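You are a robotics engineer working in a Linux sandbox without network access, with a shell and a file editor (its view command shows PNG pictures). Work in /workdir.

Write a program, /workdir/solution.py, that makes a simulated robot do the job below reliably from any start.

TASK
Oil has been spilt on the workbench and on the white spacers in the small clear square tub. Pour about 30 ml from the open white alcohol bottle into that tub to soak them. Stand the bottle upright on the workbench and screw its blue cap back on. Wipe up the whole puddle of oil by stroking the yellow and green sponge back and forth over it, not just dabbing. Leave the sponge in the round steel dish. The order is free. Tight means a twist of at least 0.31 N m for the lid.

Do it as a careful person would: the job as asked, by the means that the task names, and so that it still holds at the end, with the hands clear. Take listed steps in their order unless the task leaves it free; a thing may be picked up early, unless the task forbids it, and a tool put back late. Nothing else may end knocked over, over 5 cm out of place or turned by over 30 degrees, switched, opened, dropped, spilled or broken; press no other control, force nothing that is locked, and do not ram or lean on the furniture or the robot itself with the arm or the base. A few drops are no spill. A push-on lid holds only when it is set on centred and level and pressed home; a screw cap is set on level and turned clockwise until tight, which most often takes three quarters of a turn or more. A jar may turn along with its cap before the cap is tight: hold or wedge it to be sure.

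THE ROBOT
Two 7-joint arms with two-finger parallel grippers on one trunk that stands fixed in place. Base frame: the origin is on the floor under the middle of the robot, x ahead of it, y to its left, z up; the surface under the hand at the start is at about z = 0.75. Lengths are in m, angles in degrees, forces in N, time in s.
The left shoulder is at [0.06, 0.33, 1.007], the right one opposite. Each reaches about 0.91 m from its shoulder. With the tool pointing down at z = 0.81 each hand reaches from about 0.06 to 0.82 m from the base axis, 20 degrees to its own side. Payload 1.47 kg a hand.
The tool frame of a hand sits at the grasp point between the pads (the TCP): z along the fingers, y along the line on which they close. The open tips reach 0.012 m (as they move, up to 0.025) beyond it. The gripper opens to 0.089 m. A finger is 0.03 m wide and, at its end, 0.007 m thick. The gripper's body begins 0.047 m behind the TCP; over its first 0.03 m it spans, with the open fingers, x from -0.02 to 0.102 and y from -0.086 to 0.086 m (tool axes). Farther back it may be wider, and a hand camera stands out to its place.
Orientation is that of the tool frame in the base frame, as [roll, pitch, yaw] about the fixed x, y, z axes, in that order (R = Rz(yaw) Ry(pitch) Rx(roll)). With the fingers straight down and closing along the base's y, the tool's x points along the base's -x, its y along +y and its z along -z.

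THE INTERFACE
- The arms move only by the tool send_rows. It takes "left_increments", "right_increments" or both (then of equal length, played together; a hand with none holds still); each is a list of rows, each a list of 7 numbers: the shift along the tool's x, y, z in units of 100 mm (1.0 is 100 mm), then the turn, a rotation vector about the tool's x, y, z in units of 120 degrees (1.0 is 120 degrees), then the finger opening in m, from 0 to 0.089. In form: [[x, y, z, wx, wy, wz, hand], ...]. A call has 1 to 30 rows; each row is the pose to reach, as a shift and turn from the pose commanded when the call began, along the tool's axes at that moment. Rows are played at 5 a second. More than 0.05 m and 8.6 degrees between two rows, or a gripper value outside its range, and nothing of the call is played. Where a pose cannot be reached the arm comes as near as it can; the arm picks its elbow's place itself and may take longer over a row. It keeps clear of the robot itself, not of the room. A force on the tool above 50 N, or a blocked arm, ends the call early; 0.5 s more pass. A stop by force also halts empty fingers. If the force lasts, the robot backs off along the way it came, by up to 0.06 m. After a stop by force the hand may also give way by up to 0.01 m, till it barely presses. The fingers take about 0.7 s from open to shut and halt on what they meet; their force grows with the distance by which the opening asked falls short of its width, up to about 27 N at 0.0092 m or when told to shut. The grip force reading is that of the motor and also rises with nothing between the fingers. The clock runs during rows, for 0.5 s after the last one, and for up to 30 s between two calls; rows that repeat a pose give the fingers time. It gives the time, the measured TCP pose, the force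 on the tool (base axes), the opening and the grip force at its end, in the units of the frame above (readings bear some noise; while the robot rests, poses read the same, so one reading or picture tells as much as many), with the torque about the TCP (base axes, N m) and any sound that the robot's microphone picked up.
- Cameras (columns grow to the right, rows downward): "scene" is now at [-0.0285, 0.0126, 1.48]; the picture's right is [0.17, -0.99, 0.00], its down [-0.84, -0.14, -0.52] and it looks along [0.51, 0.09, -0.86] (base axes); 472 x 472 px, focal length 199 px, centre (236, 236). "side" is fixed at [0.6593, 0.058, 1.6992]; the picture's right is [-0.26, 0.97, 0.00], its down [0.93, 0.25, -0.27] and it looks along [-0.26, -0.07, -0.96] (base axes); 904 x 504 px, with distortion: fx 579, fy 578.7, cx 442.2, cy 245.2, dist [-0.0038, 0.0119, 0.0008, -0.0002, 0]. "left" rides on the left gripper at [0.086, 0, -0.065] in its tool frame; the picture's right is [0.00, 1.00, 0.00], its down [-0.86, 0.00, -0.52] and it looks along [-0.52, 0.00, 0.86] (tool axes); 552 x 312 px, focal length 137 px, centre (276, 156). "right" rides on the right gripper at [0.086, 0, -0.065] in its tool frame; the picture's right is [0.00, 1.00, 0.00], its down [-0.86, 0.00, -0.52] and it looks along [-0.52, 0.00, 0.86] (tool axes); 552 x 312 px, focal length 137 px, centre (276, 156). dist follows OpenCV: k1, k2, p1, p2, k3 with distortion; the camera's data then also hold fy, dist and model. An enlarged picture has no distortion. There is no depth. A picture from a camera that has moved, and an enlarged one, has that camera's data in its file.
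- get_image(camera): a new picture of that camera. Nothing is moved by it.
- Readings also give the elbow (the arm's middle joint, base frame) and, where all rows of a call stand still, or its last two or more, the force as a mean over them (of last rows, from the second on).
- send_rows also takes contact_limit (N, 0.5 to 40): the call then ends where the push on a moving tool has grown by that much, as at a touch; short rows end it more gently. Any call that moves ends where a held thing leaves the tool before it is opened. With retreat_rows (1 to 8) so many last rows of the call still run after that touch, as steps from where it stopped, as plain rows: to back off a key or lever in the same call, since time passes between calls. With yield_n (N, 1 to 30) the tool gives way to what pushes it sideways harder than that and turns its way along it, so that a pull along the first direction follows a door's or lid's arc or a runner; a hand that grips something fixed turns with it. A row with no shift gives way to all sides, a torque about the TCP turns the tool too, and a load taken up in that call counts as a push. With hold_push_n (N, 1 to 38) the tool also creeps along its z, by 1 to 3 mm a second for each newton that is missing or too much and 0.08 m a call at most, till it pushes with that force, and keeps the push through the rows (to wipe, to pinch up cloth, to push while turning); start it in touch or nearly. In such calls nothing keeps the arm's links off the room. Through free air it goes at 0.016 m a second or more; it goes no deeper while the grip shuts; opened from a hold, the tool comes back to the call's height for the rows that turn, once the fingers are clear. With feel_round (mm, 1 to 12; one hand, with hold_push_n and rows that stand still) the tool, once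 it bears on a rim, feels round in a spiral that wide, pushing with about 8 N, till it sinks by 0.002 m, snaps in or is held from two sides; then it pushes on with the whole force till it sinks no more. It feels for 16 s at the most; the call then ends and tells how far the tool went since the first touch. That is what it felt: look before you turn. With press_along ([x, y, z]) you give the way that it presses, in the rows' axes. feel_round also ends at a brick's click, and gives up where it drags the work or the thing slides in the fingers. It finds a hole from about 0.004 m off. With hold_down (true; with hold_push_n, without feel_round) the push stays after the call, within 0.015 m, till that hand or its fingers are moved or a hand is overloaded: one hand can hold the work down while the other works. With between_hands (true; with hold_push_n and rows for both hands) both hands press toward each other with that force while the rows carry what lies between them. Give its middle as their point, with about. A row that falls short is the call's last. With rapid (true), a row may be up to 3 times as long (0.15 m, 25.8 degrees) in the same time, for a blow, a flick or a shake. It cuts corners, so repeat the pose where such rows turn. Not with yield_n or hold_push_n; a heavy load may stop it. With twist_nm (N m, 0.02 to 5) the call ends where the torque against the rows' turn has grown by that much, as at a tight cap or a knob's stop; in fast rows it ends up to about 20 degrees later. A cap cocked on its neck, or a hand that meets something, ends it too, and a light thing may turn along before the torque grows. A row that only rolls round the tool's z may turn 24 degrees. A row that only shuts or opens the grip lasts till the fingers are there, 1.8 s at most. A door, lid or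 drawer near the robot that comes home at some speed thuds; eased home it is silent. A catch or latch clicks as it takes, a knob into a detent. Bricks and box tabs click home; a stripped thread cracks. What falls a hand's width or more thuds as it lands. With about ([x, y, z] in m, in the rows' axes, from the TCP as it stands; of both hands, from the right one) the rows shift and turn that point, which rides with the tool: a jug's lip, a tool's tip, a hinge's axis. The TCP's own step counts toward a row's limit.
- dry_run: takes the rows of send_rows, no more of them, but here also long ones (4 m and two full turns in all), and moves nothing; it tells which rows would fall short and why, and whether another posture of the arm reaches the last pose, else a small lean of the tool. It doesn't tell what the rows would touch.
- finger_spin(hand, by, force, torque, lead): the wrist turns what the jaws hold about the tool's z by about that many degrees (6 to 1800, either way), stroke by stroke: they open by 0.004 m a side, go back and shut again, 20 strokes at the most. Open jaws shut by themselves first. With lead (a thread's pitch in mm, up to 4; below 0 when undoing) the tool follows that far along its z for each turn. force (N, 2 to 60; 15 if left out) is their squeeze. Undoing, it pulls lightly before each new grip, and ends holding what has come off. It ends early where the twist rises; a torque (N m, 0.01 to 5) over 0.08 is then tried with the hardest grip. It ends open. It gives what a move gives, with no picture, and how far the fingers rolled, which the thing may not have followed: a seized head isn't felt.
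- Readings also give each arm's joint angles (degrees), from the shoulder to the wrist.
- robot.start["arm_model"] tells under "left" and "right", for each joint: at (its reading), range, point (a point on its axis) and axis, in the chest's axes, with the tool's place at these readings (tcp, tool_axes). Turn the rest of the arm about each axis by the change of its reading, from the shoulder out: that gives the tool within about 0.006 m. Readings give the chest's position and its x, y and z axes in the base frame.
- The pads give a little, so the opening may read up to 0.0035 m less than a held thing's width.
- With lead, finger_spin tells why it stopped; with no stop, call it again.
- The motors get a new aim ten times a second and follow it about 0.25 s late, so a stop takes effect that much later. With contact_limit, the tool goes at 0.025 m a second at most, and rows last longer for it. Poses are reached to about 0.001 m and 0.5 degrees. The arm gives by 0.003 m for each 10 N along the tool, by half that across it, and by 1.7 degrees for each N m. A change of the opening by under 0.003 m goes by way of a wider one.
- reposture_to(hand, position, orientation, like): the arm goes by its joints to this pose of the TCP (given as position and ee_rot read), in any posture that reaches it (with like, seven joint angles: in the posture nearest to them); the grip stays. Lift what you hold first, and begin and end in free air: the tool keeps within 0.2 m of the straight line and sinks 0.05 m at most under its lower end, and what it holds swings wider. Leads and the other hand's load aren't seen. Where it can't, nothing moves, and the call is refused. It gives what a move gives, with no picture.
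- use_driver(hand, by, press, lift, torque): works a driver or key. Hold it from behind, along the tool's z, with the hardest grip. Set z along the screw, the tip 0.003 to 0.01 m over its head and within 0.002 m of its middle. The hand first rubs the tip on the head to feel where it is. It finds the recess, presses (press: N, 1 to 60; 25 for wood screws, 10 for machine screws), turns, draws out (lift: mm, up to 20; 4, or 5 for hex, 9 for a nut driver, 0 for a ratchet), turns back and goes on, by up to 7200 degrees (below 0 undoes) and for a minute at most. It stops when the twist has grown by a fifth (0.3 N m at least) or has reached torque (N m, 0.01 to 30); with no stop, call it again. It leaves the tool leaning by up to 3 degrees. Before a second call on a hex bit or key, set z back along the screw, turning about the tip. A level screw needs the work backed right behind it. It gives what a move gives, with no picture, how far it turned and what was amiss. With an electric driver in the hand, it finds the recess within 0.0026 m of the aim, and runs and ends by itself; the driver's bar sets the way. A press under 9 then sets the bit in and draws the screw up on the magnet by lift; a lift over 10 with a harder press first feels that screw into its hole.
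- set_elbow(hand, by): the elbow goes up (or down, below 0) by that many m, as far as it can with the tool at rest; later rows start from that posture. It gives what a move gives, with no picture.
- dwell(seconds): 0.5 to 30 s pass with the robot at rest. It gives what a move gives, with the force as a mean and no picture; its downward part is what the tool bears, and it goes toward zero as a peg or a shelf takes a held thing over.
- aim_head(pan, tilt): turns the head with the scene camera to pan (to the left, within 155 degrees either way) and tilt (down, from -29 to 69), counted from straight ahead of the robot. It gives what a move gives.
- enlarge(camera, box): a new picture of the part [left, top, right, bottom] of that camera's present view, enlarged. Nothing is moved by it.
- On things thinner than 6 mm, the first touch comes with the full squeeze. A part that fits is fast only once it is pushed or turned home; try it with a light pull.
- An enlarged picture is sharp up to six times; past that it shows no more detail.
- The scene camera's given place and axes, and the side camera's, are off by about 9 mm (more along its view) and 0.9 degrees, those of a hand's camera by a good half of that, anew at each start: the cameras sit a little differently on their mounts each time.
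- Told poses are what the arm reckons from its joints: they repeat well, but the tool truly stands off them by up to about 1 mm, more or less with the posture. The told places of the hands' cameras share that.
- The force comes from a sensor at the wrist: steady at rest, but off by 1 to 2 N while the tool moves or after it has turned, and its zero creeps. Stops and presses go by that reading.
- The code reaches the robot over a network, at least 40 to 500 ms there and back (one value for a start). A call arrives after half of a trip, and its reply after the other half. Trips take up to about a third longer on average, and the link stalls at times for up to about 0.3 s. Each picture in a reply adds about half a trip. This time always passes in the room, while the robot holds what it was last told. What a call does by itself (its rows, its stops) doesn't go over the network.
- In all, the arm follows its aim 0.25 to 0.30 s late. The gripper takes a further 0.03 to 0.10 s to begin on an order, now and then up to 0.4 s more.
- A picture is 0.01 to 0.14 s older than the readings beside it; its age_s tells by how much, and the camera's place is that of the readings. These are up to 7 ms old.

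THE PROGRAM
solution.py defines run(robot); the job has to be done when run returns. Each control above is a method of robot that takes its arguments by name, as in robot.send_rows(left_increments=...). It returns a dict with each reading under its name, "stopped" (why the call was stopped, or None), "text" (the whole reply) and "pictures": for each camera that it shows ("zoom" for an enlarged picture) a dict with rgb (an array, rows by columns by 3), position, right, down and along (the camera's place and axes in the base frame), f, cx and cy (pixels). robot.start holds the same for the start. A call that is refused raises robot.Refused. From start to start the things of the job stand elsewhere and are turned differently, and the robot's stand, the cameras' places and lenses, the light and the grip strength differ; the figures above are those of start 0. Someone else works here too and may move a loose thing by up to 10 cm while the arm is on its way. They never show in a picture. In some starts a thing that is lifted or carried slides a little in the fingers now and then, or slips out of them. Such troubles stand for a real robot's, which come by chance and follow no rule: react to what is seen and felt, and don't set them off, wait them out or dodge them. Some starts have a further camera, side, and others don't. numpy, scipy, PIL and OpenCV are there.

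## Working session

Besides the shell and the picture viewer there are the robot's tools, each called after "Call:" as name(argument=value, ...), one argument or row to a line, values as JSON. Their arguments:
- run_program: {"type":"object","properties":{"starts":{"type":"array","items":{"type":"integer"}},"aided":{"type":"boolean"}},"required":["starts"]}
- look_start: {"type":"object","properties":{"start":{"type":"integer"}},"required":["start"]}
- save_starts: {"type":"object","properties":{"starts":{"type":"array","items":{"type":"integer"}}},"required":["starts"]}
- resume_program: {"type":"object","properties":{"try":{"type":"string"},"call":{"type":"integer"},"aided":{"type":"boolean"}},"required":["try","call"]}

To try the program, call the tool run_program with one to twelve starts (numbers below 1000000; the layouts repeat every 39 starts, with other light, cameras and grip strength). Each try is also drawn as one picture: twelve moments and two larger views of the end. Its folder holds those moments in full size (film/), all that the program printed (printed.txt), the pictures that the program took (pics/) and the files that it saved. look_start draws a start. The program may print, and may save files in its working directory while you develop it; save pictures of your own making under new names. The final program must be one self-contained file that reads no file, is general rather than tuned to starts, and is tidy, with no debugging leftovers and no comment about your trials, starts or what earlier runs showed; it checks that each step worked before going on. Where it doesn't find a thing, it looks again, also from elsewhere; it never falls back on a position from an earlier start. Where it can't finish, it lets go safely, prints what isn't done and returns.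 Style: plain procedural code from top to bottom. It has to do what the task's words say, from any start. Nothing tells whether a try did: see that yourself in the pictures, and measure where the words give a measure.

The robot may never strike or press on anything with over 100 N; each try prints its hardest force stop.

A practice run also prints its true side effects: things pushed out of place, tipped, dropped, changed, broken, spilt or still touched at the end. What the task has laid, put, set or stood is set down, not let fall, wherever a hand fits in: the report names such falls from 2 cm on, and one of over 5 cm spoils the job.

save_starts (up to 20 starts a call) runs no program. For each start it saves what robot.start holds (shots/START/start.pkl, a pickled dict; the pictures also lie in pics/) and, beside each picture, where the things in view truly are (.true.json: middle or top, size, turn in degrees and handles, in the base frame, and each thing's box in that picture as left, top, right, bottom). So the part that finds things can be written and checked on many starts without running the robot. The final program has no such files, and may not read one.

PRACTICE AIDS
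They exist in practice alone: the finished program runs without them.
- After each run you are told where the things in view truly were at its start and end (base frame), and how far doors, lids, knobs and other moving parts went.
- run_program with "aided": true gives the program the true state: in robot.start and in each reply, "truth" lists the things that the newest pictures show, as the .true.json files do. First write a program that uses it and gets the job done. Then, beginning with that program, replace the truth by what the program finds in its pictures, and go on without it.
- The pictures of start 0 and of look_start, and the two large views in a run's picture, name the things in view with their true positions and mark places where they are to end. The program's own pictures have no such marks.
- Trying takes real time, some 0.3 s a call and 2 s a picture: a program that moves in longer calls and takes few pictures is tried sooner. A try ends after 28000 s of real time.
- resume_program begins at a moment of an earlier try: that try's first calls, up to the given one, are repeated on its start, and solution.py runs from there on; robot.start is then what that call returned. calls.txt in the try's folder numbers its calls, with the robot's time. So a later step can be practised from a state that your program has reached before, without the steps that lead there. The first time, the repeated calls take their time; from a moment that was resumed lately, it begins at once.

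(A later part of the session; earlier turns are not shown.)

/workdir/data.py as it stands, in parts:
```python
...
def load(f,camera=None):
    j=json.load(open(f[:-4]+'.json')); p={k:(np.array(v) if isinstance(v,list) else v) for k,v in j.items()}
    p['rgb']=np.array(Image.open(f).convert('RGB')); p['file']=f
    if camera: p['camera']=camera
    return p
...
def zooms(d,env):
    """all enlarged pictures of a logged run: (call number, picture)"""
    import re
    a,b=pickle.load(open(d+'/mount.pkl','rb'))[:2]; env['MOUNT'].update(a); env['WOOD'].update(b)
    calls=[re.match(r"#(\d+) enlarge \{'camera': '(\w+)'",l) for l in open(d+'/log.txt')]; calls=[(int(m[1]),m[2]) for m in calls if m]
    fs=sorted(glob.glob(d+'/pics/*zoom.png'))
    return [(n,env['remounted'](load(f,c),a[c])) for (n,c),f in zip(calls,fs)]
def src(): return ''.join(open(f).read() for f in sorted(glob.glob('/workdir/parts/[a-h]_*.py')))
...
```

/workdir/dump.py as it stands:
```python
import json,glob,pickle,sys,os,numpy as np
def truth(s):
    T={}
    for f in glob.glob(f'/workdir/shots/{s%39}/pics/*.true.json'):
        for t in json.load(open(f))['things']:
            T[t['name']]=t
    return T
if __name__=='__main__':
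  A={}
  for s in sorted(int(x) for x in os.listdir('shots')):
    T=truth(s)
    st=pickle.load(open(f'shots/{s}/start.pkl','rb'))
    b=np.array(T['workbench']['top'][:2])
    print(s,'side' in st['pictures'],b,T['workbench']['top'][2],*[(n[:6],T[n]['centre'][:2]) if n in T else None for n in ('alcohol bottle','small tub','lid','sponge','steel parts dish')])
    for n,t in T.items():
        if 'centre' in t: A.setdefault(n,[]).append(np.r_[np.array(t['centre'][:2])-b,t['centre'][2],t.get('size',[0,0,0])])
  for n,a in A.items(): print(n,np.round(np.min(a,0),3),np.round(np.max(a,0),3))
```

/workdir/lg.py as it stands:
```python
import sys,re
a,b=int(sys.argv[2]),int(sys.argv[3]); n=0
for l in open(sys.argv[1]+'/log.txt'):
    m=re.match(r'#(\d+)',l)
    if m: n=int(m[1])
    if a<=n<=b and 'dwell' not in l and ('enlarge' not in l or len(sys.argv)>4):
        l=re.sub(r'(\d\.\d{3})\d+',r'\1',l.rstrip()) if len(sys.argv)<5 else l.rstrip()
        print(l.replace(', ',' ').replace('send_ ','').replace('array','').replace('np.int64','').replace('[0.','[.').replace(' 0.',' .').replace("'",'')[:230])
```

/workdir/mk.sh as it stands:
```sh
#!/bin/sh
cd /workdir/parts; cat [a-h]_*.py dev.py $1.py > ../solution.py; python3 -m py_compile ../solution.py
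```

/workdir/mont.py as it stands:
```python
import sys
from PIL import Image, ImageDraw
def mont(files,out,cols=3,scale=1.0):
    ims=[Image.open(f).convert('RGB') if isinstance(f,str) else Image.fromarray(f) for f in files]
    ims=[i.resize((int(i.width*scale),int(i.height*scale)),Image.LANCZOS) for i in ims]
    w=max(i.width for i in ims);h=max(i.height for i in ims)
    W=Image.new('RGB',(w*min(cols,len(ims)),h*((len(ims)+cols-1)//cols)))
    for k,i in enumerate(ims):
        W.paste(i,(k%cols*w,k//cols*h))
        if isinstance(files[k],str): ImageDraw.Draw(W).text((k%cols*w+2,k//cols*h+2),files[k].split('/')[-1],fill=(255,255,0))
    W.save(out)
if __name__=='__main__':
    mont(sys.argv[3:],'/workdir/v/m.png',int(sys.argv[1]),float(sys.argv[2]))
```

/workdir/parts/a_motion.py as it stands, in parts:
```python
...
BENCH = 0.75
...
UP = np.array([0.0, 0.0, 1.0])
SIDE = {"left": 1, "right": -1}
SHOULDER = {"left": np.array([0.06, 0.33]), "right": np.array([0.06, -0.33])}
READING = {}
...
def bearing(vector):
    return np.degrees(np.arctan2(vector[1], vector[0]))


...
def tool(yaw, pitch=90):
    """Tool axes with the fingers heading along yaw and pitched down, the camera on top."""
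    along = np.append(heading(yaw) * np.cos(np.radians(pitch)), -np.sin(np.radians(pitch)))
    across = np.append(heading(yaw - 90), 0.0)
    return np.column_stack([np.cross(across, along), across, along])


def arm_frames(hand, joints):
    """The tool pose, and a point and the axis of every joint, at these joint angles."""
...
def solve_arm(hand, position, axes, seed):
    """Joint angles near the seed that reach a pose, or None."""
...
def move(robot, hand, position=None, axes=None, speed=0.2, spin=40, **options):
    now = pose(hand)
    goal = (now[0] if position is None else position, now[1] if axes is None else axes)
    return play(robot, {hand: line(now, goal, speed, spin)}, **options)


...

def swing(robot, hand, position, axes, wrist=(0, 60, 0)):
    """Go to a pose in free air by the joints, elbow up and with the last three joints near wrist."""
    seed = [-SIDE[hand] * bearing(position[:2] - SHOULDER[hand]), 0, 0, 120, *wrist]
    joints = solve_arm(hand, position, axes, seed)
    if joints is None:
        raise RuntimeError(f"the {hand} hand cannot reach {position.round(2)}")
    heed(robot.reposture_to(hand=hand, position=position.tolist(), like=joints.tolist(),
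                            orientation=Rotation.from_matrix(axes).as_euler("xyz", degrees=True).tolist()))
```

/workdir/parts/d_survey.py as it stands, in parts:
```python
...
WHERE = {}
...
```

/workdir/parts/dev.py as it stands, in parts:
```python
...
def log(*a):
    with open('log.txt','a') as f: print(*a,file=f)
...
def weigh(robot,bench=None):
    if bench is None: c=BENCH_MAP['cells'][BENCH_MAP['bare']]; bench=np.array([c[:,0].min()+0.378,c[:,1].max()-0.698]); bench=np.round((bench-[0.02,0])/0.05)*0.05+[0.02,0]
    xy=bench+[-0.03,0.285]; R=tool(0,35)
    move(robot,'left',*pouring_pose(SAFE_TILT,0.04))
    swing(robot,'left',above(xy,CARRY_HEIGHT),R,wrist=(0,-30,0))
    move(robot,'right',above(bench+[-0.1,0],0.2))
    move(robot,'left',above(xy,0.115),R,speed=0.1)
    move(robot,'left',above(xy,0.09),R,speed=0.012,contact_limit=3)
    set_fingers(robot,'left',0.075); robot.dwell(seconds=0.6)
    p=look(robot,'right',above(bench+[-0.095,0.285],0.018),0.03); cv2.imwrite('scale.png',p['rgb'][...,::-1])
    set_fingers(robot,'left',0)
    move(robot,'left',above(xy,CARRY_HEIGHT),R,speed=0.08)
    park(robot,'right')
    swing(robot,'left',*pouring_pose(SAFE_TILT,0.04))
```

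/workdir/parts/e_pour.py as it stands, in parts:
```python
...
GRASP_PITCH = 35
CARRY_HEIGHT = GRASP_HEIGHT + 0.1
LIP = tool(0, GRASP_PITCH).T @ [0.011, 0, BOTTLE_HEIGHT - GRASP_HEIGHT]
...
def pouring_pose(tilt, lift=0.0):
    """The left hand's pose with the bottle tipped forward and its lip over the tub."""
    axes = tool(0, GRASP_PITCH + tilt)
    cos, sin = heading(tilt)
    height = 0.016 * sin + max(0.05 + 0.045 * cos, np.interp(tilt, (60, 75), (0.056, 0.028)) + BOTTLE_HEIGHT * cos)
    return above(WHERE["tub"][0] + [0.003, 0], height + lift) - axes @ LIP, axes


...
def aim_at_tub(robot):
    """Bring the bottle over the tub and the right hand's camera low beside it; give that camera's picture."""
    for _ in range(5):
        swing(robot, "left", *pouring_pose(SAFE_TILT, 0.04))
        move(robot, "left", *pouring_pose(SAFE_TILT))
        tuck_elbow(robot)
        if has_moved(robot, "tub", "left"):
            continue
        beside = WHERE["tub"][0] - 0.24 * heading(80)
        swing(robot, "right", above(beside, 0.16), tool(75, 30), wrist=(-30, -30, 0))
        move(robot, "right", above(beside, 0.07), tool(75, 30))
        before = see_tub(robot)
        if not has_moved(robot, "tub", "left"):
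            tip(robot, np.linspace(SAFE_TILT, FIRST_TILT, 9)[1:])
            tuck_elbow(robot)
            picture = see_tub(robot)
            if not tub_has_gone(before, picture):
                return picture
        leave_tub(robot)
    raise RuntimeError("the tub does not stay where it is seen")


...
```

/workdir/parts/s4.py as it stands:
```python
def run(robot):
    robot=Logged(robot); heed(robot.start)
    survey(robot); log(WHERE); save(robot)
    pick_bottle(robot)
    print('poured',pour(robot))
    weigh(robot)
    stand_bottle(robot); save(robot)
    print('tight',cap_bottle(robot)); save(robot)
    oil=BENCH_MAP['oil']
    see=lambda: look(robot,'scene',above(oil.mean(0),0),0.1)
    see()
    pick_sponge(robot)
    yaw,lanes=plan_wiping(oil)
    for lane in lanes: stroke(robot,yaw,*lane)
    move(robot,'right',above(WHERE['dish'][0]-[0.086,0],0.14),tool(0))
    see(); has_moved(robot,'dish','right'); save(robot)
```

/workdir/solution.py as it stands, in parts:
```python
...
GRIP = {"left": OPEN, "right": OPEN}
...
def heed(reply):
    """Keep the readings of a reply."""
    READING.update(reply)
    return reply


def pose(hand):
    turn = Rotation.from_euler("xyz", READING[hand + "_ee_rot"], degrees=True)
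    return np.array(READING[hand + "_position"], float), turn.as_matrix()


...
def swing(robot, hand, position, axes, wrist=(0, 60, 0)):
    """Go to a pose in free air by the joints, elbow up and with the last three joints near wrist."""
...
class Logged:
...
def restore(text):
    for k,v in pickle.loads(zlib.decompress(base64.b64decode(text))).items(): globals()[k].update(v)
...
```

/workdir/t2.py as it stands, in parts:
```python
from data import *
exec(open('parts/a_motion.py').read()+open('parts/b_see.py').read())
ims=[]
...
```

```bash
cd /workdir && python3 lg.py runs/015_start3 14 30; python3 lg.py runs/015_start26 19 30; cat > t8.py <<'E'
from data import *
exec(src())
READING.update(pickle.load(open('shots/0/start.pkl','rb')))
for tub,q0 in (((0.53,0.27),[19,9,22,145,63,-41,-32]),((0.666,0.325),[19,9,22,145,63,-41,-32])):
    WHERE['tub']=np.array(tub),0
    p,R=pouring_pose(58,0.04)
    q1=solve_arm('left',p,R,[-bearing(p[:2]-SHOULDER['left']),0,0,120,0,60,0]); print(p,q1)
    for s in np.linspace(0,1,6):
        t,A,_,_=arm_frames('left',np.array(q0)*(1-s)+q1*s); up_=A@tool(0,35).T@UP
        print(t,np.degrees(np.arccos(up_[2])).round())
E
python3 t8.py; grep -n repost runs/015_start3/calls.txt | tail -2 | cut -c1-400
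```

```text
  spot cap scene .25 .90 [.460 .089] 0
  spot cap left .25 .88 [.459 .090] 0
  spot bottle scene .25 .74 [.529 .149] 0
  spot bottle scene .25 .76 [.529 .149] 0
  spot bottle left .25 .78 [.529 .150] 0
  spot tub scene .25 .51 [.530 .269] 0
  spot tub scene .25 .40 [.530 .269] -1
  spot tub left .25 .68 [.529 .269] 1
  spot sponge scene .25 .88 [ .509 -0.148] 90
  spot sponge scene .25 .89 [ .509 -0.148] 90
  spot sponge right .25 .94 [ .509 -0.148] 90
  spot dish scene .25 .54 [ .640 -0.119] 0
  spot dish scene .25 .54 [ .640 -0.119] 0
  spot dish right .25 .65 [ .636 -0.119] 0
== survey -> None
{cap: (([.460 .089]) 0) bottle: (([.529 .150]) 0) tub: (([.529 .269]) (1)) sponge: (([ .509 -0.148]) (90)) dish: (([ .636 -0.119]) 0)}
#16 repos  t 48.8 L [.529 .150 .999] [180 -55 -1] F [.0 -0.1 .2] Mz .04 w 88.7 .1 q [29 -1 15 137 86 -34 -57]
#17  t 50.2 L [.528 .150 .945] [-180 -55 -1] F [-0.1 -0.4 -0.2] Mz .05 w 88.7 .1 q [28 5 15 144 66 -38 -34]
  spot bottle left .02 .96 [.531 .150] 0
#19 {contact_limit: 5} t 55.7 L [.530 .150 .829] [180 -55 -1] F [.0 .0 -0.2] Mz .0 w 88.7 .2 q [25 28 14 146 42 -54 -10]
#20  t 57.7 L [.531 .150 .83] [180 -55 -1] F [-0.2 .2 -0.2] Mz -0.02 w 53.6 28.4 q [25 28 14 146 42 -54 -11]
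#21  t 60.0 L [.531 .150 .930] [180 -55 -1] F [.1 .2 -1.9] Mz -0.02 w 53.6 28.2 q [28 8 14 145 62 -39 -30]
== pick_bottle -> None
#22 reposture_to REFUSED it found no way there; nothing moved
#19 {contact_limit: 5} t 54.3 L [.536 .164 .830] [180 -55 1] F [.0 .0 .1] Mz .01 w 88.8 .1 q [21 28 16 146 43 -55 -11]
#20  t 55.7 L [.536 .164 .830] [-180 -55 1] F [.1 .2 .5] Mz .0 w 52.5 27.7 q [22 28 16 146 43 -55 -11]
#21  t 57.9 L [.535 .164 .930] [-180 -55 1] F [.0 .1 -1.9] Mz -0.01 w 52.5 27.8 q [25 8 16 145 62 -40 -30]
== pick_bottle -> None
#22 reposture_to REFUSED it found no way there; nothing moved
[0.4695 0.27   0.9113] [  8.2544  -4.4857  -0.1264 131.0061   0.5015  56.4446   7.8374]
[0.5389 0.1695 0.9292] 1.0
[0.5601 0.1356 0.921 ] 12.0
[0.5604 0.1232 0.9146] 23.0
[0.5432 0.1408 0.9076] 34.0
[0.5125 0.1911 0.9037] 45.0
[0.4695 0.27   0.9113] 58.0
[0.6055 0.325  0.9113] [  0.5211  19.474   -0.0133 100.5055   0.0382  63.0147   0.4864]
[0.5389 0.1695 0.9292] 1.0
[0.5894 0.1287 0.9179] 13.0
[0.6219 0.1184 0.9133] 23.0
[0.6361 0.1476 0.9078] 33.0
[0.6316 0.2189 0.9033] 45.0
[0.6055 0.325  0.9113] 58.0
4:4 9.1 s reposture_to
16:16 48.8 s reposture_to
```

```bash
cd /workdir && cat > mkr.py <<'E'
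import sys,zlib,base64,subprocess
# mkr.py script statefile : dev build with a saved state
subprocess.run(['./mk.sh',sys.argv[1]])
open('solution.py','a').write('\nSTATE=%r\n'%base64.b64encode(zlib.compress(open(sys.argv[2],'rb').read())).decode())
E
cat > parts/s5.py <<'E'
def run(robot):
    robot=Logged(robot); restore(STATE); heed(robot.start); GRIP['left']=0
    def t(name,*a,**k):
        try: swing(robot,'left',*a,**k); print(name,'ok')
        except robot.Refused as e: print(name,e)
    p,R=pose('left')
    t('up',p+0.05*UP,R,wrist=(60,-30,-30))
    t('side',p+[0,0.1,0.05],R,wrist=(0,-30,0))
    t('high58',*pouring_pose(58,0.15))
    t('high40',*pouring_pose(40,0.1))
    t('high20',*pouring_pose(20,0.1))
    t('high40',*pouring_pose(40,0.1))
    t('high58',*pouring_pose(58,0.1))
E
ls runs/015_start3; python3 mkr.py s5 runs/015_start3/state15.pkl; wc -c solution.py
```

```text
calls.txt
film
film.png
log.txt
mount.pkl
pics
printed.txt
solution.py
state15.pkl
653601 solution.py
```

Call:
resume_program(
  try="015_start3",
  call=21,
)

```text
start 3: the program ran to its end; ended at 72 s after 7 calls; force stops 0; side effects: alcohol tipped; alcohol is still touched; picture: runs/016_start3/film.png
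truly, at the start (base frame, m): alcohol bottle middle [0.53, 0.15, 0.824], turned -90.0 degrees; small tub middle [0.53, 0.27, 0.771], turned -90.0 degrees; workbench top [0.77, -0.1, 0.75], turned -90.0 degrees; sponge middle [0.51, -0.15, 0.766]; steel parts dish middle [0.64, -0.12, 0.765], turned -90.0 degrees; nylon spacer middle [0.518, 0.258, 0.76], turned -90.0 degrees; nylon spacer middle [0.518, 0.282, 0.76], turned -90.0 degrees; lid middle [0.46, 0.09, 0.758], turned -90.0 degrees; nylon spacer middle [0.532, 0.27, 0.76], turned -90.0 degrees; bench scale tare button middle [0.674, 0.13, 0.769], slid to -0.0 (shut 0.0, open 0.002); pack checker middle [0.716, 0.322, 0.769], turned -90.0 degrees
truly, at the end (base frame, m): alcohol bottle middle [0.465, 0.27, 0.969], turned -89.0 degrees; small tub middle [0.53, 0.27, 0.771], turned -90.0 degrees; workbench top [0.77, -0.1, 0.75], turned -90.0 degrees; sponge middle [0.51, -0.15, 0.766]; steel parts dish middle [0.64, -0.12, 0.765], turned -90.0 degrees; nylon spacer middle [0.518, 0.258, 0.76], turned -90.0 degrees; nylon spacer middle [0.518, 0.282, 0.76], turned -90.0 degrees; nylon spacer middle [0.532, 0.27, 0.76], turned -90.0 degrees; lid middle [0.46, 0.09, 0.758], turned -90.0 degrees; checker button middle [0.682, 0.322, 0.768], slid to -0.0 (shut 0.0, open 0.002); bench scale tare button middle [0.674, 0.13, 0.769], slid to -0.0 (shut 0.0, open 0.002); pack checker middle [0.716, 0.322, 0.769], turned -90.0 degrees; charger switch middle [0.742, 0.413, 0.772], slid to 0.0 (shut 0.0, open 0.01); bench scale middle [0.76, 0.185, 0.759], turned -90.0 degrees; wire offcut middle [0.685, -0.26, 0.751], turned -69.0 degrees; green motor driver board middle [0.75, -0.255, 0.775], turned -90.0 degrees
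truly, parts that move: bench scale tare button slides from 0 (shut) to 2 (open) mm: -0 at the start, -0 to -0 on the way, -0 at the end; sprung jaw of the board holder slides from 0 (shut) to 14 (open) mm: 3.8 at the start, 3.8 to 3.8 on the way, 3.8 at the end; rotary tool switch slides from 0 (shut) to 10 (open) mm: 0 at the start, 0 to 0 on the way, 0 at the end; top drawer unit drawer slides from 0 (shut) to 455 (open) mm: 0 at the start, 0 to 0 on the way, 0 at the end; checker button slides from 0 (shut) to 2 (open) mm: -0 at the start, -0 to -0 on the way, -0 at the end; charger switch slides from 0 (shut) to 10 (open) mm: 0 at the start, 0 to 0 on the way, 0 at the end
up ok
side ok
high58 ok
high40 ok
high20 ok
high40 ok
high58 ok
```

```bash
cd /workdir && python3 - <<'E'
p='parts/a_motion.py'; s=open(p).read()
a=s.index('    joints = solve_arm(hand, position, axes, seed)\n    if joints is None')
s=s[:a]+'''    orientation = Rotation.from_matrix(axes).as_euler("xyz", degrees=True).tolist()
    for lift in (0, 0.05, 0.1):
        joints = solve_arm(hand, position + lift * UP, axes, seed)
        if joints is None:
            break
        try:
            heed(robot.reposture_to(hand=hand, position=(position + lift * UP).tolist(), orientation=orientation,
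                                    like=joints.tolist()))
        except robot.Refused:
            move(robot, hand, pose(hand)[0] + 0.05 * UP)
            continue
        if lift:
            move(robot, hand, position, axes)
        return
    raise RuntimeError(f"the {hand} hand finds no way to {position.round(2)}")
'''
open(p,'w').write(s)
E
sed -i 's/pouring_pose(SAFE_TILT, 0.04)/pouring_pose(SAFE_TILT, 0.09)/; s/CARRY_HEIGHT = GRASP_HEIGHT + 0.1$/CARRY_HEIGHT = GRASP_HEIGHT + 0.13/' parts/e_pour.py; sed -i 's/SAFE_TILT,0.04/SAFE_TILT,0.09/' parts/dev.py
cat >> parts/dev.py <<'E'
def run(robot):
    robot=Logged(robot)
    try: main(robot)
    except Exception as e: log(traceback.format_exc()); print('EXC',repr(e))
E
sed -i 's/^def run(robot):/def main(robot):/; s/robot=Logged(robot); //' parts/s4.py parts/s5.py; ./mk.sh s4
```

```text
(no output)
```

Call:
run_program(
  starts=[3,26],
)

```text
start 3: the program ran to its end; ended at 64 s after 27 calls; force stops 0; side effects: alcohol is still touched; picture: runs/017_start3/film.png
truly, at the start (base frame, m): alcohol bottle middle [0.53, 0.15, 0.824], turned -90.0 degrees; small tub middle [0.53, 0.27, 0.771], turned -90.0 degrees; workbench top [0.77, -0.1, 0.75], turned -90.0 degrees; sponge middle [0.51, -0.15, 0.766]; steel parts dish middle [0.64, -0.12, 0.765], turned -90.0 degrees; nylon spacer middle [0.518, 0.258, 0.76], turned -90.0 degrees; nylon spacer middle [0.518, 0.282, 0.76], turned -90.0 degrees; lid middle [0.46, 0.09, 0.758], turned -90.0 degrees; nylon spacer middle [0.532, 0.27, 0.76], turned -90.0 degrees; bench scale tare button middle [0.674, 0.13, 0.769], slid to -0.0 (shut 0.0, open 0.002); pack checker middle [0.716, 0.322, 0.769], turned -90.0 degrees
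truly, at the end (base frame, m): alcohol bottle middle [0.529, 0.15, 1.105], turned -89.0 degrees; small tub middle [0.53, 0.27, 0.771], turned -90.0 degrees; workbench top [0.77, -0.1, 0.75], turned -90.0 degrees; sponge middle [0.51, -0.15, 0.766]; steel parts dish middle [0.64, -0.12, 0.765], turned -90.0 degrees; lid middle [0.46, 0.09, 0.758], turned -90.0 degrees; nylon spacer middle [0.518, 0.258, 0.76], turned -90.0 degrees; bench scale tare button middle [0.674, 0.13, 0.769], slid to -0.0 (shut 0.0, open 0.002); nylon spacer middle [0.532, 0.27, 0.76], turned -90.0 degrees; nylon spacer middle [0.518, 0.282, 0.76], turned -90.0 degrees; wire offcut middle [0.685, -0.26, 0.751], turned -69.0 degrees; green motor driver board middle [0.75, -0.255, 0.775], turned -90.0 degrees; wire offcut middle [0.714, -0.176, 0.751], turned -33.0 degrees; sprung jaw of the board holder middle [0.75, -0.293, 0.769], slid to 0.0038 (shut 0.0, open 0.014); board holder middle [0.75, -0.255, 0.763], turned -90.0 degrees; checker button middle [0.682, 0.322, 0.768], slid to -0.0 (shut 0.0, open 0.002)
truly, parts that move: bench scale tare button slides from 0 (shut) to 2 (open) mm: -0 at the start, -0 to -0 on the way, -0 at the end; sprung jaw of the board holder slides from 0 (shut) to 14 (open) mm: 3.8 at the start, 3.8 to 3.8 on the way, 3.8 at the end; rotary tool switch slides from 0 (shut) to 10 (open) mm: 0 at the start, 0 to 0 on the way, 0 at the end; checker button slides from 0 (shut) to 2 (open) mm: -0 at the start, -0 to -0 on the way, -0 at the end; top drawer unit drawer slides from 0 (shut) to 455 (open) mm: 0 at the start, 0 to 0 on the way, 0 at the end
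EXC RuntimeError('the left hand finds no way to [0.47 0.27 0.96]')

start 26: the program ran to its end; ended at 63 s after 27 calls; force stops 0; side effects: alcohol is still touched; picture: runs/017_start26/film.png
truly, at the start (base frame, m): alcohol bottle middle [0.536, 0.165, 0.824], turned -79.0 degrees; small tub middle [0.666, 0.325, 0.771], turned 61.0 degrees; workbench top [0.87, -0.15, 0.75], turned -90.0 degrees; sponge middle [0.611, -0.27, 0.766]; steel parts dish middle [0.738, -0.143, 0.765], turned -158.0 degrees; lid middle [0.56, 0.04, 0.758], turned -90.0 degrees; nylon spacer middle [0.664, 0.326, 0.76], turned 61.0 degrees; nylon spacer middle [0.671, 0.309, 0.76], turned 61.0 degrees; nylon spacer middle [0.682, 0.33, 0.76], turned 61.0 degrees
truly, at the end (base frame, m): alcohol bottle middle [0.536, 0.164, 1.104], turned -78.0 degrees; small tub middle [0.666, 0.325, 0.771], turned 61.0 degrees; workbench top [0.87, -0.15, 0.75], turned -90.0 degrees; sponge middle [0.611, -0.27, 0.766]; steel parts dish middle [0.738, -0.143, 0.765], turned -158.0 degrees; lid middle [0.56, 0.04, 0.758], turned -90.0 degrees; nylon spacer middle [0.671, 0.309, 0.76], turned 61.0 degrees; nylon spacer middle [0.664, 0.326, 0.76], turned 61.0 degrees; nylon spacer middle [0.682, 0.33, 0.76], turned 61.0 degrees; bench scale tare button middle [0.774, 0.08, 0.769], slid to -0.0 (shut 0.0, open 0.002); checker button middle [0.782, 0.272, 0.768], slid to -0.0 (shut 0.0, open 0.002)
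truly, parts that move: sprung jaw of the board holder slides from 0 (shut) to 14 (open) mm: 3.8 at the start, 3.8 to 3.8 on the way, 3.8 at the end; rotary tool switch slides from 0 (shut) to 10 (open) mm: 0 at the start, 0 to 0 on the way, 0 at the end; checker button slides from 0 (shut) to 2 (open) mm: -0 at the start, -0 to -0 on the way, -0 at the end; bench scale tare button slides from 0 (shut) to 2 (open) mm: -0 at the start, -0 to -0 on the way, -0 at the end; charger switch slides from 0 (shut) to 10 (open) mm: 0 at the start, 0 to 0 on the way, 0 at the end; top drawer unit drawer slides from 0 (shut) to 455 (open) mm: 0 at the start, 0 to 0 on the way, 0 at the end
EXC RuntimeError('the left hand finds no way to [0.61 0.32 0.96]')
```

```bash
cd /workdir && python3 lg.py runs/016_start3 1 30; python3 lg.py runs/017_start3 21 27 | head -9
```

```text
#1 repos  t 61.2 L [.531 .149 .981] [-180 -55 -1] F [-0.4 .3 -1.9] Mz -0.03 w 53.6 27.5 q [30 1 14 140 78 -35 -48]
#2 repos  t 62.8 L [.531 .250 .980] [180 -55 -1] F [-0.2 .2 -2.0] Mz -0.01 w 53.6 28.2 q [2 -12 21 157 41 -23 -22]
#3 repos  t 66.3 L [.469 .269 1.021] [-180 3 0] F [-0.5 .1 -1.7] Mz .01 w 53.6 27.7 q [4 -10 3 118 1 74 7]
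#4 repos  t 67.7 L [.480 .269 .984] [-180 -15 0] F [-0.4 .1 -1.8] Mz -0.01 w 53.6 27.8 q [7 -19 1 138 -2 46 10]
#5 repos  t 69.1 L [.499 .27 .990] [-180 -35 0] F [-0.3 .2 -1.8] Mz -0.02 w 53.6 28.1 q [4 -25 4 152 -9 19 16]
#6 repos  t 70.5 L [.480 .269 .984] [180 -15 0] F [-0.3 .0 -2.0] Mz .0 w 53.6 27.5 q [8 -19 1 138 -2 46 10]
#7 repos  t 71.7 L [.469 .269 .971] [-180 3 0] F [-0.4 .2 -2.1] Mz .01 w 53.6 27.7 q [8 -8 0 124 0 66 8]
#21  t 60.2 L [.531 .149 .96] [-179 -55 -1] F [-0.1 .2 -2.0] Mz -0.03 w 53.2 28.3 q [29 4 14 141 73 -37 -41]
== pick_bottle -> None
#22 reposture_to REFUSED it found no way there; nothing moved
#23  t 61.6 L [.531 .149 1.010] [-180 -55 -1] F [.1 .0 -1.9] Mz .0 w 53.2 27.9 q [29 -1 14 134 92 -34 -63]
#24 reposture_to REFUSED it found no way there; nothing moved
#25  t 63.0 L [.531 .149 1.060] [-180 -55 -1] F [.0 .1 -2.1] Mz -0.02 w 53.2 27.4 q [29 -4 13 124 110 -35 -85]
#26 reposture_to REFUSED it found no way there; nothing moved
#27  t 64.4 L [.531 .150 1.110] [-180 -55 -1] F [.0 .2 -2.0] Mz -0.03 w 53.2 28.3 q [30 -5 11 113 123 -39 -103]
Traceback (most recent call last):
```

```bash
cd /workdir && python3 - <<'E'
p='parts/a_motion.py'; s=open(p).read()
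a=s.index('def swing(')
s=s[:a]+'''def go_by_joints(robot, hand, joints, halvings=2):
    """Take up a posture; where the robot finds no way there, go by the posture halfway."""
    position, axes = arm_frames(hand, joints)[:2]
    try:
        heed(robot.reposture_to(hand=hand, position=position.tolist(), like=joints.tolist(),
                                orientation=Rotation.from_matrix(axes).as_euler("xyz", degrees=True).tolist()))
    except robot.Refused:
        halfway = (joints + READING[hand + "_joint angles"]) / 2
        if not halvings or arm_frames(hand, halfway)[0][2] < BENCH + 0.15:
            raise
        go_by_joints(robot, hand, halfway, halvings - 1)
        go_by_joints(robot, hand, joints, halvings - 1)


def swing(robot, hand, position, axes, wrist=(0, 60, 0)):
    """Go to a pose in free air by the joints, elbow up and with the last three joints near wrist."""
    seed = [-SIDE[hand] * bearing(position[:2] - SHOULDER[hand]), 0, 0, 120, *wrist]
    joints = solve_arm(hand, position, axes, seed)
    if joints is None:
        raise RuntimeError(f"the {hand} hand does not reach {position.round(2)}")
    go_by_joints(robot, hand, joints)
'''
open(p,'w').write(s)
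E
./mk.sh s4
```

```text
(no output)
```

Call:
run_program(
  starts=[3],
)

```text
start 3: the program ran to its end; ended at 273 s after 129 calls; force stops 0; side effects: none; picture: runs/018_start3/film.png
truly, at the start (base frame, m): alcohol bottle middle [0.53, 0.15, 0.824], turned -90.0 degrees; small tub middle [0.53, 0.27, 0.771], turned -90.0 degrees; workbench top [0.77, -0.1, 0.75], turned -90.0 degrees; sponge middle [0.51, -0.15, 0.766]; steel parts dish middle [0.64, -0.12, 0.765], turned -90.0 degrees; nylon spacer middle [0.518, 0.258, 0.76], turned -90.0 degrees; nylon spacer middle [0.518, 0.282, 0.76], turned -90.0 degrees; lid middle [0.46, 0.09, 0.758], turned -90.0 degrees; nylon spacer middle [0.532, 0.27, 0.76], turned -90.0 degrees; bench scale tare button middle [0.674, 0.13, 0.769], slid to -0.0 (shut 0.0, open 0.002); pack checker middle [0.716, 0.322, 0.769], turned -90.0 degrees
truly, at the end (base frame, m): alcohol bottle middle [0.593, 0.166, 0.824], turned -76.0 degrees; small tub middle [0.53, 0.27, 0.771], turned -90.0 degrees; workbench top [0.77, -0.1, 0.75], turned -90.0 degrees; sponge middle [0.51, -0.15, 0.766]; steel parts dish middle [0.64, -0.12, 0.765], turned -90.0 degrees; lid middle [0.593, 0.166, 0.894], turned 25.0 degrees; nylon spacer middle [0.518, 0.258, 0.76], turned -90.0 degrees; nylon spacer middle [0.531, 0.27, 0.76], turned -90.0 degrees; nylon spacer middle [0.518, 0.282, 0.76], turned -90.0 degrees; checker button middle [0.682, 0.322, 0.768], slid to -0.0 (shut 0.0, open 0.002); bench scale tare button middle [0.674, 0.13, 0.769], slid to -0.0 (shut 0.0, open 0.002); wire offcut middle [0.685, -0.26, 0.751], turned -69.0 degrees; green motor driver board middle [0.75, -0.255, 0.775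], turned -90.0 degrees; pack checker middle [0.716, 0.322, 0.769], turned -90.0 degrees; wire offcut middle [0.714, -0.176, 0.751], turned -33.0 degrees; sprung jaw of the board holder middle [0.75, -0.293, 0.769], slid to 0.0038 (shut 0.0, open 0.014)
truly, parts that move: bench scale tare button slides from 0 (shut) to 2 (open) mm: -0 at the start, -0 to -0 on the way, -0 at the end; sprung jaw of the board holder slides from 0 (shut) to 14 (open) mm: 3.8 at the start, 3.8 to 3.8 on the way, 3.8 at the end; rotary tool switch slides from 0 (shut) to 10 (open) mm: 0 at the start, 0 to 0 on the way, 0 at the end; checker button slides from 0 (shut) to 2 (open) mm: -0 at the start, -0 to -0 on the way, -0 at the end; top drawer unit drawer slides from 0 (shut) to 455 (open) mm: 0 at the start, 0 to 0 on the way, 0 at the end
poured 29.16000000000001
tight True
EXC RuntimeError('the right hand does not reach [ 0.51 -0.15  1.01]')
```

```bash
cd /workdir && python3 lg.py runs/018_start3 22 60 | cut -c1-150; echo; python3 lg.py runs/018_start3 70 130 | cut -c1-200
```

```text
#22  t 61.8 L [.531 .149 .939] [-179 -55 -1] F [.1 .2 -0.2] Mz -0.02 w 88.7 .1 q [20 7 23 144 66 -40 -34]
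#23  t 63.3 L [.531 .149 .999] [-179 -55 -1] F [.0 .3 -0.3] Mz -0.03 w 88.7 .2 q [21 0 23 136 87 -34 -58]
#24 repos  t 64.2 L [.532 .150 .999] [180 -55 -1] F [.0 .0 -0.1] Mz -0.01 w 88.7 .0 q [21 0 22 136 86 -34 -57]
#25  t 65.5 L [.531 .149 .945] [180 -55 0] F [.0 .2 -0.2] Mz -0.03 w 88.7 .1 q [21 6 22 144 67 -39 -35]
  spot bottle left .02 .96 [.532 .149] 0
#27 {contact_limit: 5} t 71.0 L [.533 .149 .829] [180 -55 -1] F [-0.1 -0.2 .0] Mz .02 w 88.7 .0 q [17 30 22 145 43 -57 -14]
#28  t 72.5 L [.533 .149 .829] [-180 -55 -1] F [.0 .0 .1] Mz .01 w 53.2 27.9 q [17 30 22 145 44 -57 -15]
#29  t 75.1 L [.533 .149 .960] [180 -55 -1] F [-0.1 .0 -1.8] Mz .0 w 23.6 27.4 q [20 4 23 142 72 -37 -41]
#30  t 76.8 L [.533 .149 .960] [-180 -55 -1] F [.0 .1 .0] Mz -0.02 w 88.7 .1 q [20 4 23 141 72 -36 -41]
#31  t 78.2 L [.533 .149 1.000] [180 -55 -1] F [.2 .0 -0.2] Mz .0 w 88.7 .1 q [21 0 23 135 87 -33 -58]
#32 repos  t 79.1 L [.533 .149 .999] [180 -55 -1] F [.2 .0 -0.2] Mz .0 w 88.7 .0 q [21 0 23 135 87 -33 -58]
#33  t 80.3 L [.532 .15 .945] [-180 -55 -1] F [.0 -0.1 .0] Mz .01 w 88.7 .0 q [20 6 22 143 67 -38 -36]
  spot bottle left .02 .97 [.533 .147] 0
#35 {contact_limit: 5} t 85.9 L [.534 .147 .829] [-180 -55 -1] F [.2 -0.1 .2] Mz .02 w 88.7 .0 q [17 30 22 144 44 -57 -15]
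#36  t 87.3 L [.534 .147 .829] [180 -55 -1] F [.0 -0.2 -0.1] Mz .01 w 53.2 28.1 q [17 30 22 144 44 -57 -15]
#37  t 90.0 L [.533 .147 .961] [180 -55 -1] F [-0.2 .2 -1.6] Mz -0.03 w 53.2 27.9 q [20 4 23 141 72 -37 -42]
== pick_bottle -> None
#38 reposture_to REFUSED it found no way there; nothing moved
#39 reposture_to REFUSED it found no way there; nothing moved
#40 repos  t 91.6 L [.563 .097 .967] [162 -46 1] F [.1 -0.2 -1.8] Mz .02 w 53.2 27.6 q [14 1 20 137 56 -11 -31]
#41 repos  t 93.0 L [.557 .094 .966] [160 -32 -4] F [-0.1 .3 -1.7] Mz -0.03 w 53.2 27.5 q [10 -1 15 133 36 14 -16]
#42 repos  t 94.9 L [.469 .269 .961] [-180 3 0] F [-0.3 .1 -1.5] Mz .0 w 53.2 27.7 q [7 -7 1 126 0 64 7]
#43  t 96.4 L [.469 .268 .871] [180 3 0] F [-0.5 -0.1 -1.5] Mz -0.02 w 53.2 27.8 q [7 0 1 134 0 49 8]
  spot tub left .02 .59 [.529 .269] 0
#45 repos  t 100.8 R [.486 .033 .909] [-180 -60 75] F [-1.2 4.5 -4.1] Mz -0.24 w 88.7 .0 q [23 28 -8 121 -78 -52 35]
#46  t 102.2 R [.488 .033 .819] [-180 -60 75] F [-1.4 4.5 -4.1] Mz -0.24 w 88.7 .0 q [23 42 -7 121 -66 -57 19]
  spot tub left .02 .57 [.529 .269] 0
#49  t 105.7 L [.464 .269 .834] [-180 17 0] F [-0.1 .1 -1.6] Mz .0 w 53.2 27.5 q [6 11 1 123 2 61 6]
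== aim_at_tub ->
#51  t 109.8 L [.464 .269 .842] [180 14 0] F [-0.5 .0 -1.6] Mz -0.01 w 53.2 28.2 q [6 9 1 125 1 59 6]
POUR tilt 75.0 fit .006 h 6.4 poured .0
#53  t 114.2 L [.463 .269 .836] [-180 16 0] F [-0.3 -0.1 -1.4] Mz -0.01 w 53.2 27.4 q [6 11 1 124 2 60 6]
POUR tilt 77.5 fit .008 h 3.2 poured .0
#55  t 118.7 L [.464 .269 .827] [-180 19 0] F [-0.6 -0.2 -1.5] Mz -0.01 w 53.2 27.2 q [6 14 1 121 2 63 6]
POUR tilt 80.0 fit .004 h 3.2 poured .0
#57  t 123.2 L [.463 .270 .823] [180 22 0] F [-0.2 -0.1 -1.5] Mz -0.02 w 53.2 27.9 q [6 16 1 119 2 65 5]
POUR tilt 82.5 fit .010 h 3.2 poured .0
#59  t 127.7 L [.463 .270 .821] [180 24 0] F [-0.5 .0 -1.5] Mz -0.01 w 53.2 27.5 q [5 18 1 117 2 68 5]
POUR tilt 85.0 fit .043 h 2.8 poured .0

#70  t 150.5 L [.468 .27 .960] [-180 3 0] F [-0.2 .0 -1.2] Mz -0.01 w 52.4 25.6 q [6 -7 1 126 0 64 7]
#71 repos  t 153.4 L [.739 .185 .960] [180 -55 0] F [-0.2 -0.1 -1.4] Mz .01 w 52.4 25.6 q [46 31 -28 105 66 -10 -41]
#72  t 155.7 R [.67 -0.100 .949] [-180 -10 0] F [-2.6 5.3 -5.9] Mz -0.06 w 88.7 .1 q [17 29 5 82 -7 59 25]
#73  t 157.5 L [.740 .184 .865] [-180 -55 0] F [-0.1 .0 -1.3] Mz .0 w 52.4 26.2 q [18 39 4 107 44 -29 -30]
#74 {contact_limit: 3} t 160.3 L [.740 .185 .848] [-180 -55 0] F [.1 .0 .4] Mz .0 w 52.4 26.0 q [17 42 5 107 41 -30 -28] stopped in row 11 (left hand): the force on the tool changed by as much as was 
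#75  t 161.5 L [.740 .185 .848] [-180 -55 0] F [.2 -0.1 -0.1] Mz .01 w 74.9 .1 q [17 42 5 107 41 -30 -28]
#78  t 164.5 L [.740 .185 .849] [-180 -55 0] F [-0.4 -0.1 .0] Mz .02 w 52.4 27.4 q [18 41 5 107 42 -29 -28]
#79  t 166.9 L [.739 .184 .959] [180 -55 0] F [.1 -0.1 -1.5] Mz .01 w 52.4 27.3 q [43 30 -23 105 65 -11 -42]
#80  t 167.9 R [.669 -0.101 .989] [-180 -10 0] F [-2.7 5.5 -6.3] Mz -0.07 w 88.7 .1 q [17 28 5 77 -6 64 24]
#81 repos  t 170.3 R [.530 -0.239 1.099] [-180 -10 0] F [-2.6 4.9 -6.1] Mz -0.05 w 88.7 .1 q [9 -7 1 106 -1 71 11]
#82 repos  t 173.4 L [.468 .27 .961] [-180 3 0] F [-0.2 -0.5 -1.6] Mz -0.02 w 52.1 26.7 q [8 -8 0 126 0 64 8]
#83  t 175.2 L [.468 .269 .961] [-180 3 0] F [-0.1 -0.1 -1.4] Mz .0 w 52.1 26.3 q [8 -8 0 126 0 64 8]
#84 reposture_to REFUSED it found no way there; nothing moved
#85 repos  t 177.2 L [.585 .107 .971] [159 -33 -3] F [-0.1 -0.3 -1.3] Mz .03 w 52.1 26.3 q [17 1 6 129 37 14 -19]
#86 reposture_to REFUSED it found no way there; nothing moved
#87 repos  t 178.7 L [.604 .114 .971] [162 -47 3] F [-0.1 -0.3 -1.7] Mz .03 w 52.1 25.8 q [20 5 9 133 46 -11 -24]
#88 repos  t 180.1 L [.579 .164 .959] [180 -55 2] F [-0.3 .2 -1.5] Mz -0.02 w 52.1 27.1 q [26 10 11 133 73 -35 -44]
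#89  t 182.3 L [.580 .163 .850] [180 -55 2] F [.1 .0 -1.5] Mz -0.01 w 52.1 26.6 q [21 28 15 137 47 -48 -19]
#90 {contact_limit: 3} t 184.8 L [.580 .163 .835] [180 -55 2] F [.4 -0.2 -0.1] Mz .02 w 52.1 26.4 q [20 31 15 137 45 -50 -17] stopped in row 9 (left hand): the force on the tool changed by as much as 
#91  t 186.3 L [.580 .163 .835] [180 -55 2] F [.1 -0.2 .2] Mz .03 w 88.7 .1 q [20 31 15 137 45 -50 -17]
#92  t 188.4 L [.580 .163 1.000] [180 -55 2] F [-0.3 .0 .1] Mz .01 w 88.7 .1 q [26 6 12 127 88 -33 -61]
== stand_bottle -> None
#93 repos  t 193.4 L [.460 .090 1.01] [180 0 119] F [-0.2 .0 .3] Mz .0 w 88.7 .1 q [28 -2 2 112 0 69 149]
#94  t 195.3 L [.459 .089 .817] [180 0 119] F [-0.1 .1 .3] Mz .0 w 54.7 .0 q [27 12 3 128 -1 38 150]
  spot cap left .02 .80 [.459 .091] 0
#96 {contact_limit: 5} t 197.8 L [.459 .091 .778] [-180 0 119] F [.1 .4 .2] Mz -0.01 w 54.7 .0 q [27 17 2 129 -1 33 151]
#97  t 199.2 L [.458 .091 .778] [-180 0 119] F [.0 .1 .1] Mz -0.01 w 29.3 27.9 q [27 17 2 129 -1 33 151]
#98  t 201.1 L [.460 .091 .828] [-180 0 119] F [.1 -0.2 .1] Mz -0.01 w 29.3 27.6 q [27 11 3 128 0 40 150]
#99  t 203.0 L [.459 .091 1.01] [180 0 119] F [.0 .1 .2] Mz -0.01 w 29.3 28.2 q [27 -2 3 112 0 69 149]
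== pick_cap -> None
#100 repos  t 205.0 L [.579 .163 1.009] [-180 0 138] F [.0 .5 .0] Mz .0 w 29.3 27.6 q [20 13 -2 92 0 73 154]
#101  t 206.9 L [.582 .163 .981] [-180 0 138] F [-0.3 .1 .3] Mz .0 w 29.3 27.6 q [20 14 -2 96 0 69 154]
  spot bottle left .02 .81 [.593 .166] 0
#103  t 208.2 L [.581 .164 1.01] [-180 0 138] F [.1 -0.1 -0.2] Mz -0.01 w 29.3 27.8 q [20 14 -3 92 0 73 154]
#104 repos  t 209.2 L [.593 .166 1.010] [-180 0 138] F [.0 .1 -0.1] Mz .0 w 29.3 28.1 q [19 16 -3 89 1 74 154]
#105  t 210.2 L [.593 .165 .981] [-180 0 138] F [-0.1 -0.1 .3] Mz .0 w 29.3 27.9 q [19 16 -3 93 1 70 154]
  spot bottle left .02 .82 [.593 .166] 0
== find_mouth -> None
#107 repos  t 215.6 R [.478 .105 .943] [180 60 -152] F [-2.1 -2.1 1.9] Mz .08 w 88.7 .0 q [109 29 -57 135 21 -24 -164]
#108  t 217.1 R [.500 .117 .859] [180 60 -152] F [-2.8 -2.0 2.1] Mz .03 w 88.7 .0 q [95 45 -47 129 12 -32 -148]
#109  t 218.3 R [.544 .141 .839] [-180 60 -151] F [-3.2 -2.3 1.9] Mz .04 w 88.7 .0 q [86 51 -43 117 8 -31 -145]
  spot bottle left .02 .81 [.593 .166] 0
#111 {contact_limit: 4} t 221.4 R [.588 .163 .818] [180 60 -152] F [.1 .1 .0] Mz .0 w 88.7 .1 q [79 58 -40 105 6 -26 -143]
#112  t 223.4 R [.588 .163 .819] [180 60 -152] F [.2 .0 -0.1] Mz .01 w 52.8 28.0 q [79 58 -40 105 6 -27 -143]
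== steady_bottle -> True
  spot bottle left .02 .81 [.592 .167] 0
#114  t 225.1 L [.592 .167 .937] [180 0 138] F [-0.1 -0.1 .0] Mz -0.01 w 29.3 27.8 q [20 17 -3 99 1 62 154]
#115 {contact_limit: 4} t 226.2 L [.592 .167 .927] [-180 0 138] F [.0 .0 -0.1] Mz .0 w 29.3 28.0 q [19 18 -3 99 1 62 154]
#116 {hold_push_n: 8 feel_round: 4} t 244.3 L [.592 .167 .916] [180 1 138] F [1.5 1.1 7.5] Mz -0.03 w 29.3 27.6 q [20 18 -4 101 1 59 154]
    >> the left tool went since the first touch: [-0.000 .000 -0.000]
== seat_cap -> True
#117 {hold_push_n: 5 twist_nm: .372} t 250.9 L [.591 .166 .914] [-180 -1 -42] F [3.8 -1.4 4.0] Mz .03 w 29.3 27.6 q [0 19 18 101 -7 59 -20]
#118 {hold_push_n: 5 twist_nm: .372} t 254.7 L [.591 .165 .913] [-180 0 -126] F [1.1 -0.1 .4] Mz -0.33 w 28.9 27.9 q [-9 21 30 101 -12 59 -100] stopped in row 15 (left hand): the torque grew by the am
#119  t 255.8 L [.591 .165 .913] [-180 0 -127] F [.2 -0.2 .2] Mz -0.01 w 28.9 27.9 q [-9 21 30 101 -12 59 -101]
#120  t 256.8 L [.591 .165 .913] [-180 0 -129] F [.1 -0.8 -0.4] Mz .47 w 28.9 27.7 q [-9 21 30 101 -12 60 -103]
== tighten_cap -> True
#121  t 258.1 L [.591 .165 .913] [-180 0 -129] F [.0 -0.4 -0.2] Mz .0 w 55.3 .1 q [-9 21 30 101 -12 60 -103]
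#122  t 259.6 L [.590 .165 1.009] [-180 0 -129] F [.1 -0.3 -0.2] Mz .0 w 55.3 .0 q [-9 17 31 90 -9 74 -105]
#123  t 261.0 R [.588 .164 .818] [180 60 -153] F [-0.1 .1 -0.5] Mz -0.02 w 88.7 .0 q [79 58 -41 104 7 -26 -142]
#124  t 262.9 R [.511 .124 .869] [180 60 -153] F [.1 -0.2 -0.2] Mz .02 w 88.7 .0 q [96 45 -49 126 9 -29 -145]
#125  t 264.6 R [.511 .125 .990] [180 60 -153] F [.2 .1 -0.3] Mz -0.02 w 88.7 .0 q [110 30 -65 127 7 -14 -152]
#126 repos  t 268.6 R [.529 -0.240 1.100] [-180 -10 0] F [.0 7.2 -8.1] Mz -0.09 w 88.7 .0 q [11 -8 0 106 -1 71 12]
#127 repos  t 271.8 L [.53 .239 1.100] [180 -10 0] F [.2 -0.4 .1] Mz .01 w 55.3 .0 q [8 -7 3 106 -1 71 11]
== cap_bottle -> True
#129  t 273.1 R [.53 -0.239 1.099] [-180 -10 0] F [-0.2 7.1 -7.9] Mz -0.08 w 88.7 .0 q [11 -8 0 106 -1 71 11]
Traceback (most recent call last):
  File "solution.py" line 931 in run
    try: main(robot)
         ~~~~^^^^^^^
  File "solution.py" line 944 in main
    pick_sponge(robot)
    ~~~~~~~~~~~^^^^^^^
  File "solution.py" line 903 in g
    r=f(*a,**k)
  File "solution.py" line 826 in pick_sponge
    hover(robot "right" xy yaw)
    ~~~~~^^^^^^^^^^^^^^^^^^^^^^^^^
  File "solution.py" line 689 in hover
    swing(robot hand above(xy .26) tool(yaw) wrist=(0 60 roll))
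    ~~~~~^^^^^^^^^^^^^^^^^^^^^^^^^^^^^^^^^^^^^^^^^^^^^^^^^^^^^^^^^^^^^^
  File "solution.py" line 141 in swing
    raise RuntimeError(f"the {hand} hand does not reach {position.round(2)}")
RuntimeError: the right hand does not reach [ .51 -0.15  1.01]
```

View /workdir/runs/018_start3/scale.png

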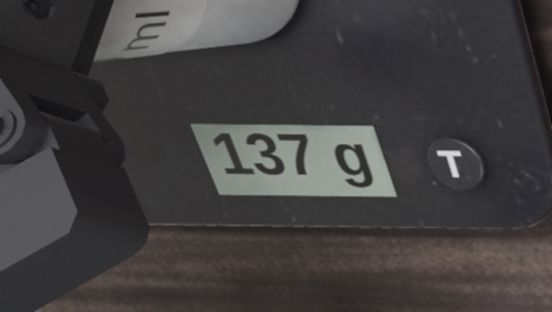

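```bash
cd /workdir && python3 lg.py runs/018_start3 19 21 | cut -c1-200; python3 lg.py runs/018_start3 59 69 | cut -c1-150; python3 - <<'E'
from data import *
exec(src())
Z=zooms('runs/018_start3',globals())
mont([p['file'] for n,p in Z if n in (48,50,60,62,64,66)],'v/m.png',2,1.15)
E
```

```text
#19 {contact_limit: 5} t 55.6 L [.531 .150 .830] [179 -55 -1] F [-0.1 -0.2 -0.2] Mz .03 w 88.7 .0 q [17 29 22 145 43 -57 -14]
#20  t 57.6 L [.531 .150 .830] [179 -55 0] F [.0 .0 -0.2] Mz -0.01 w 53.6 27.7 q [17 29 22 145 43 -57 -14]
#21  t 60.1 L [.532 .148 .940] [-180 -55 -1] F [-0.3 .3 .2] Mz -0.04 w .0 20.8 q [20 7 23 143 66 -40 -34] stopped in row 10 (left hand): the held thing left the tool; the commanded pose is now the mea
#59  t 127.7 L [.463 .270 .821] [180 24 0] F [-0.5 .0 -1.5] Mz -0.01 w 53.2 27.5 q [5 18 1 117 2 68 5]
POUR tilt 85.0 fit .043 h 2.8 poured .0
#61  t 132.0 L [.463 .269 .822] [-180 25 0] F [-0.4 -0.1 -1.3] Mz -0.02 w 53.2 27.3 q [6 19 1 115 2 69 5]
POUR tilt 86.2 fit .096 h 8.8 poured 16.9
#63  t 136.4 L [.463 .270 .822] [-180 26 0] F [-0.5 .1 -1.2] Mz .0 w 53.2 27.6 q [5 19 1 115 2 70 5]
POUR tilt 86.5 fit .097 h 11.4 poured 24.5
#65  t 140.8 L [.463 .269 .823] [-180 26 0] F [-0.4 .0 -1.0] Mz .0 w 53.2 27.4 q [5 20 1 114 2 71 5]
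POUR tilt 87.1 fit .099 h 13.0 poured 29.2
#67  t 143.7 L [.467 .270 .871] [180 3 0] F [-0.1 -0.2 -1.3] Mz -0.01 w 53.2 27.9 q [6 -1 1 134 0 49 7]
#68  t 145.6 R [.488 .033 .990] [180 -60 76] F [-1.5 4.7 -3.9] Mz -0.28 w 88.7 .0 q [23 19 -8 116 -90 -50 52]
#69 repos  t 149.0 R [.530 -0.239 1.100] [-180 -10 0] F [-3.0 5.1 -5.9] Mz -0.05 w 88.7 .1 q [10 -8 1 106 -1 71 11]
== pour -> 29.160
```

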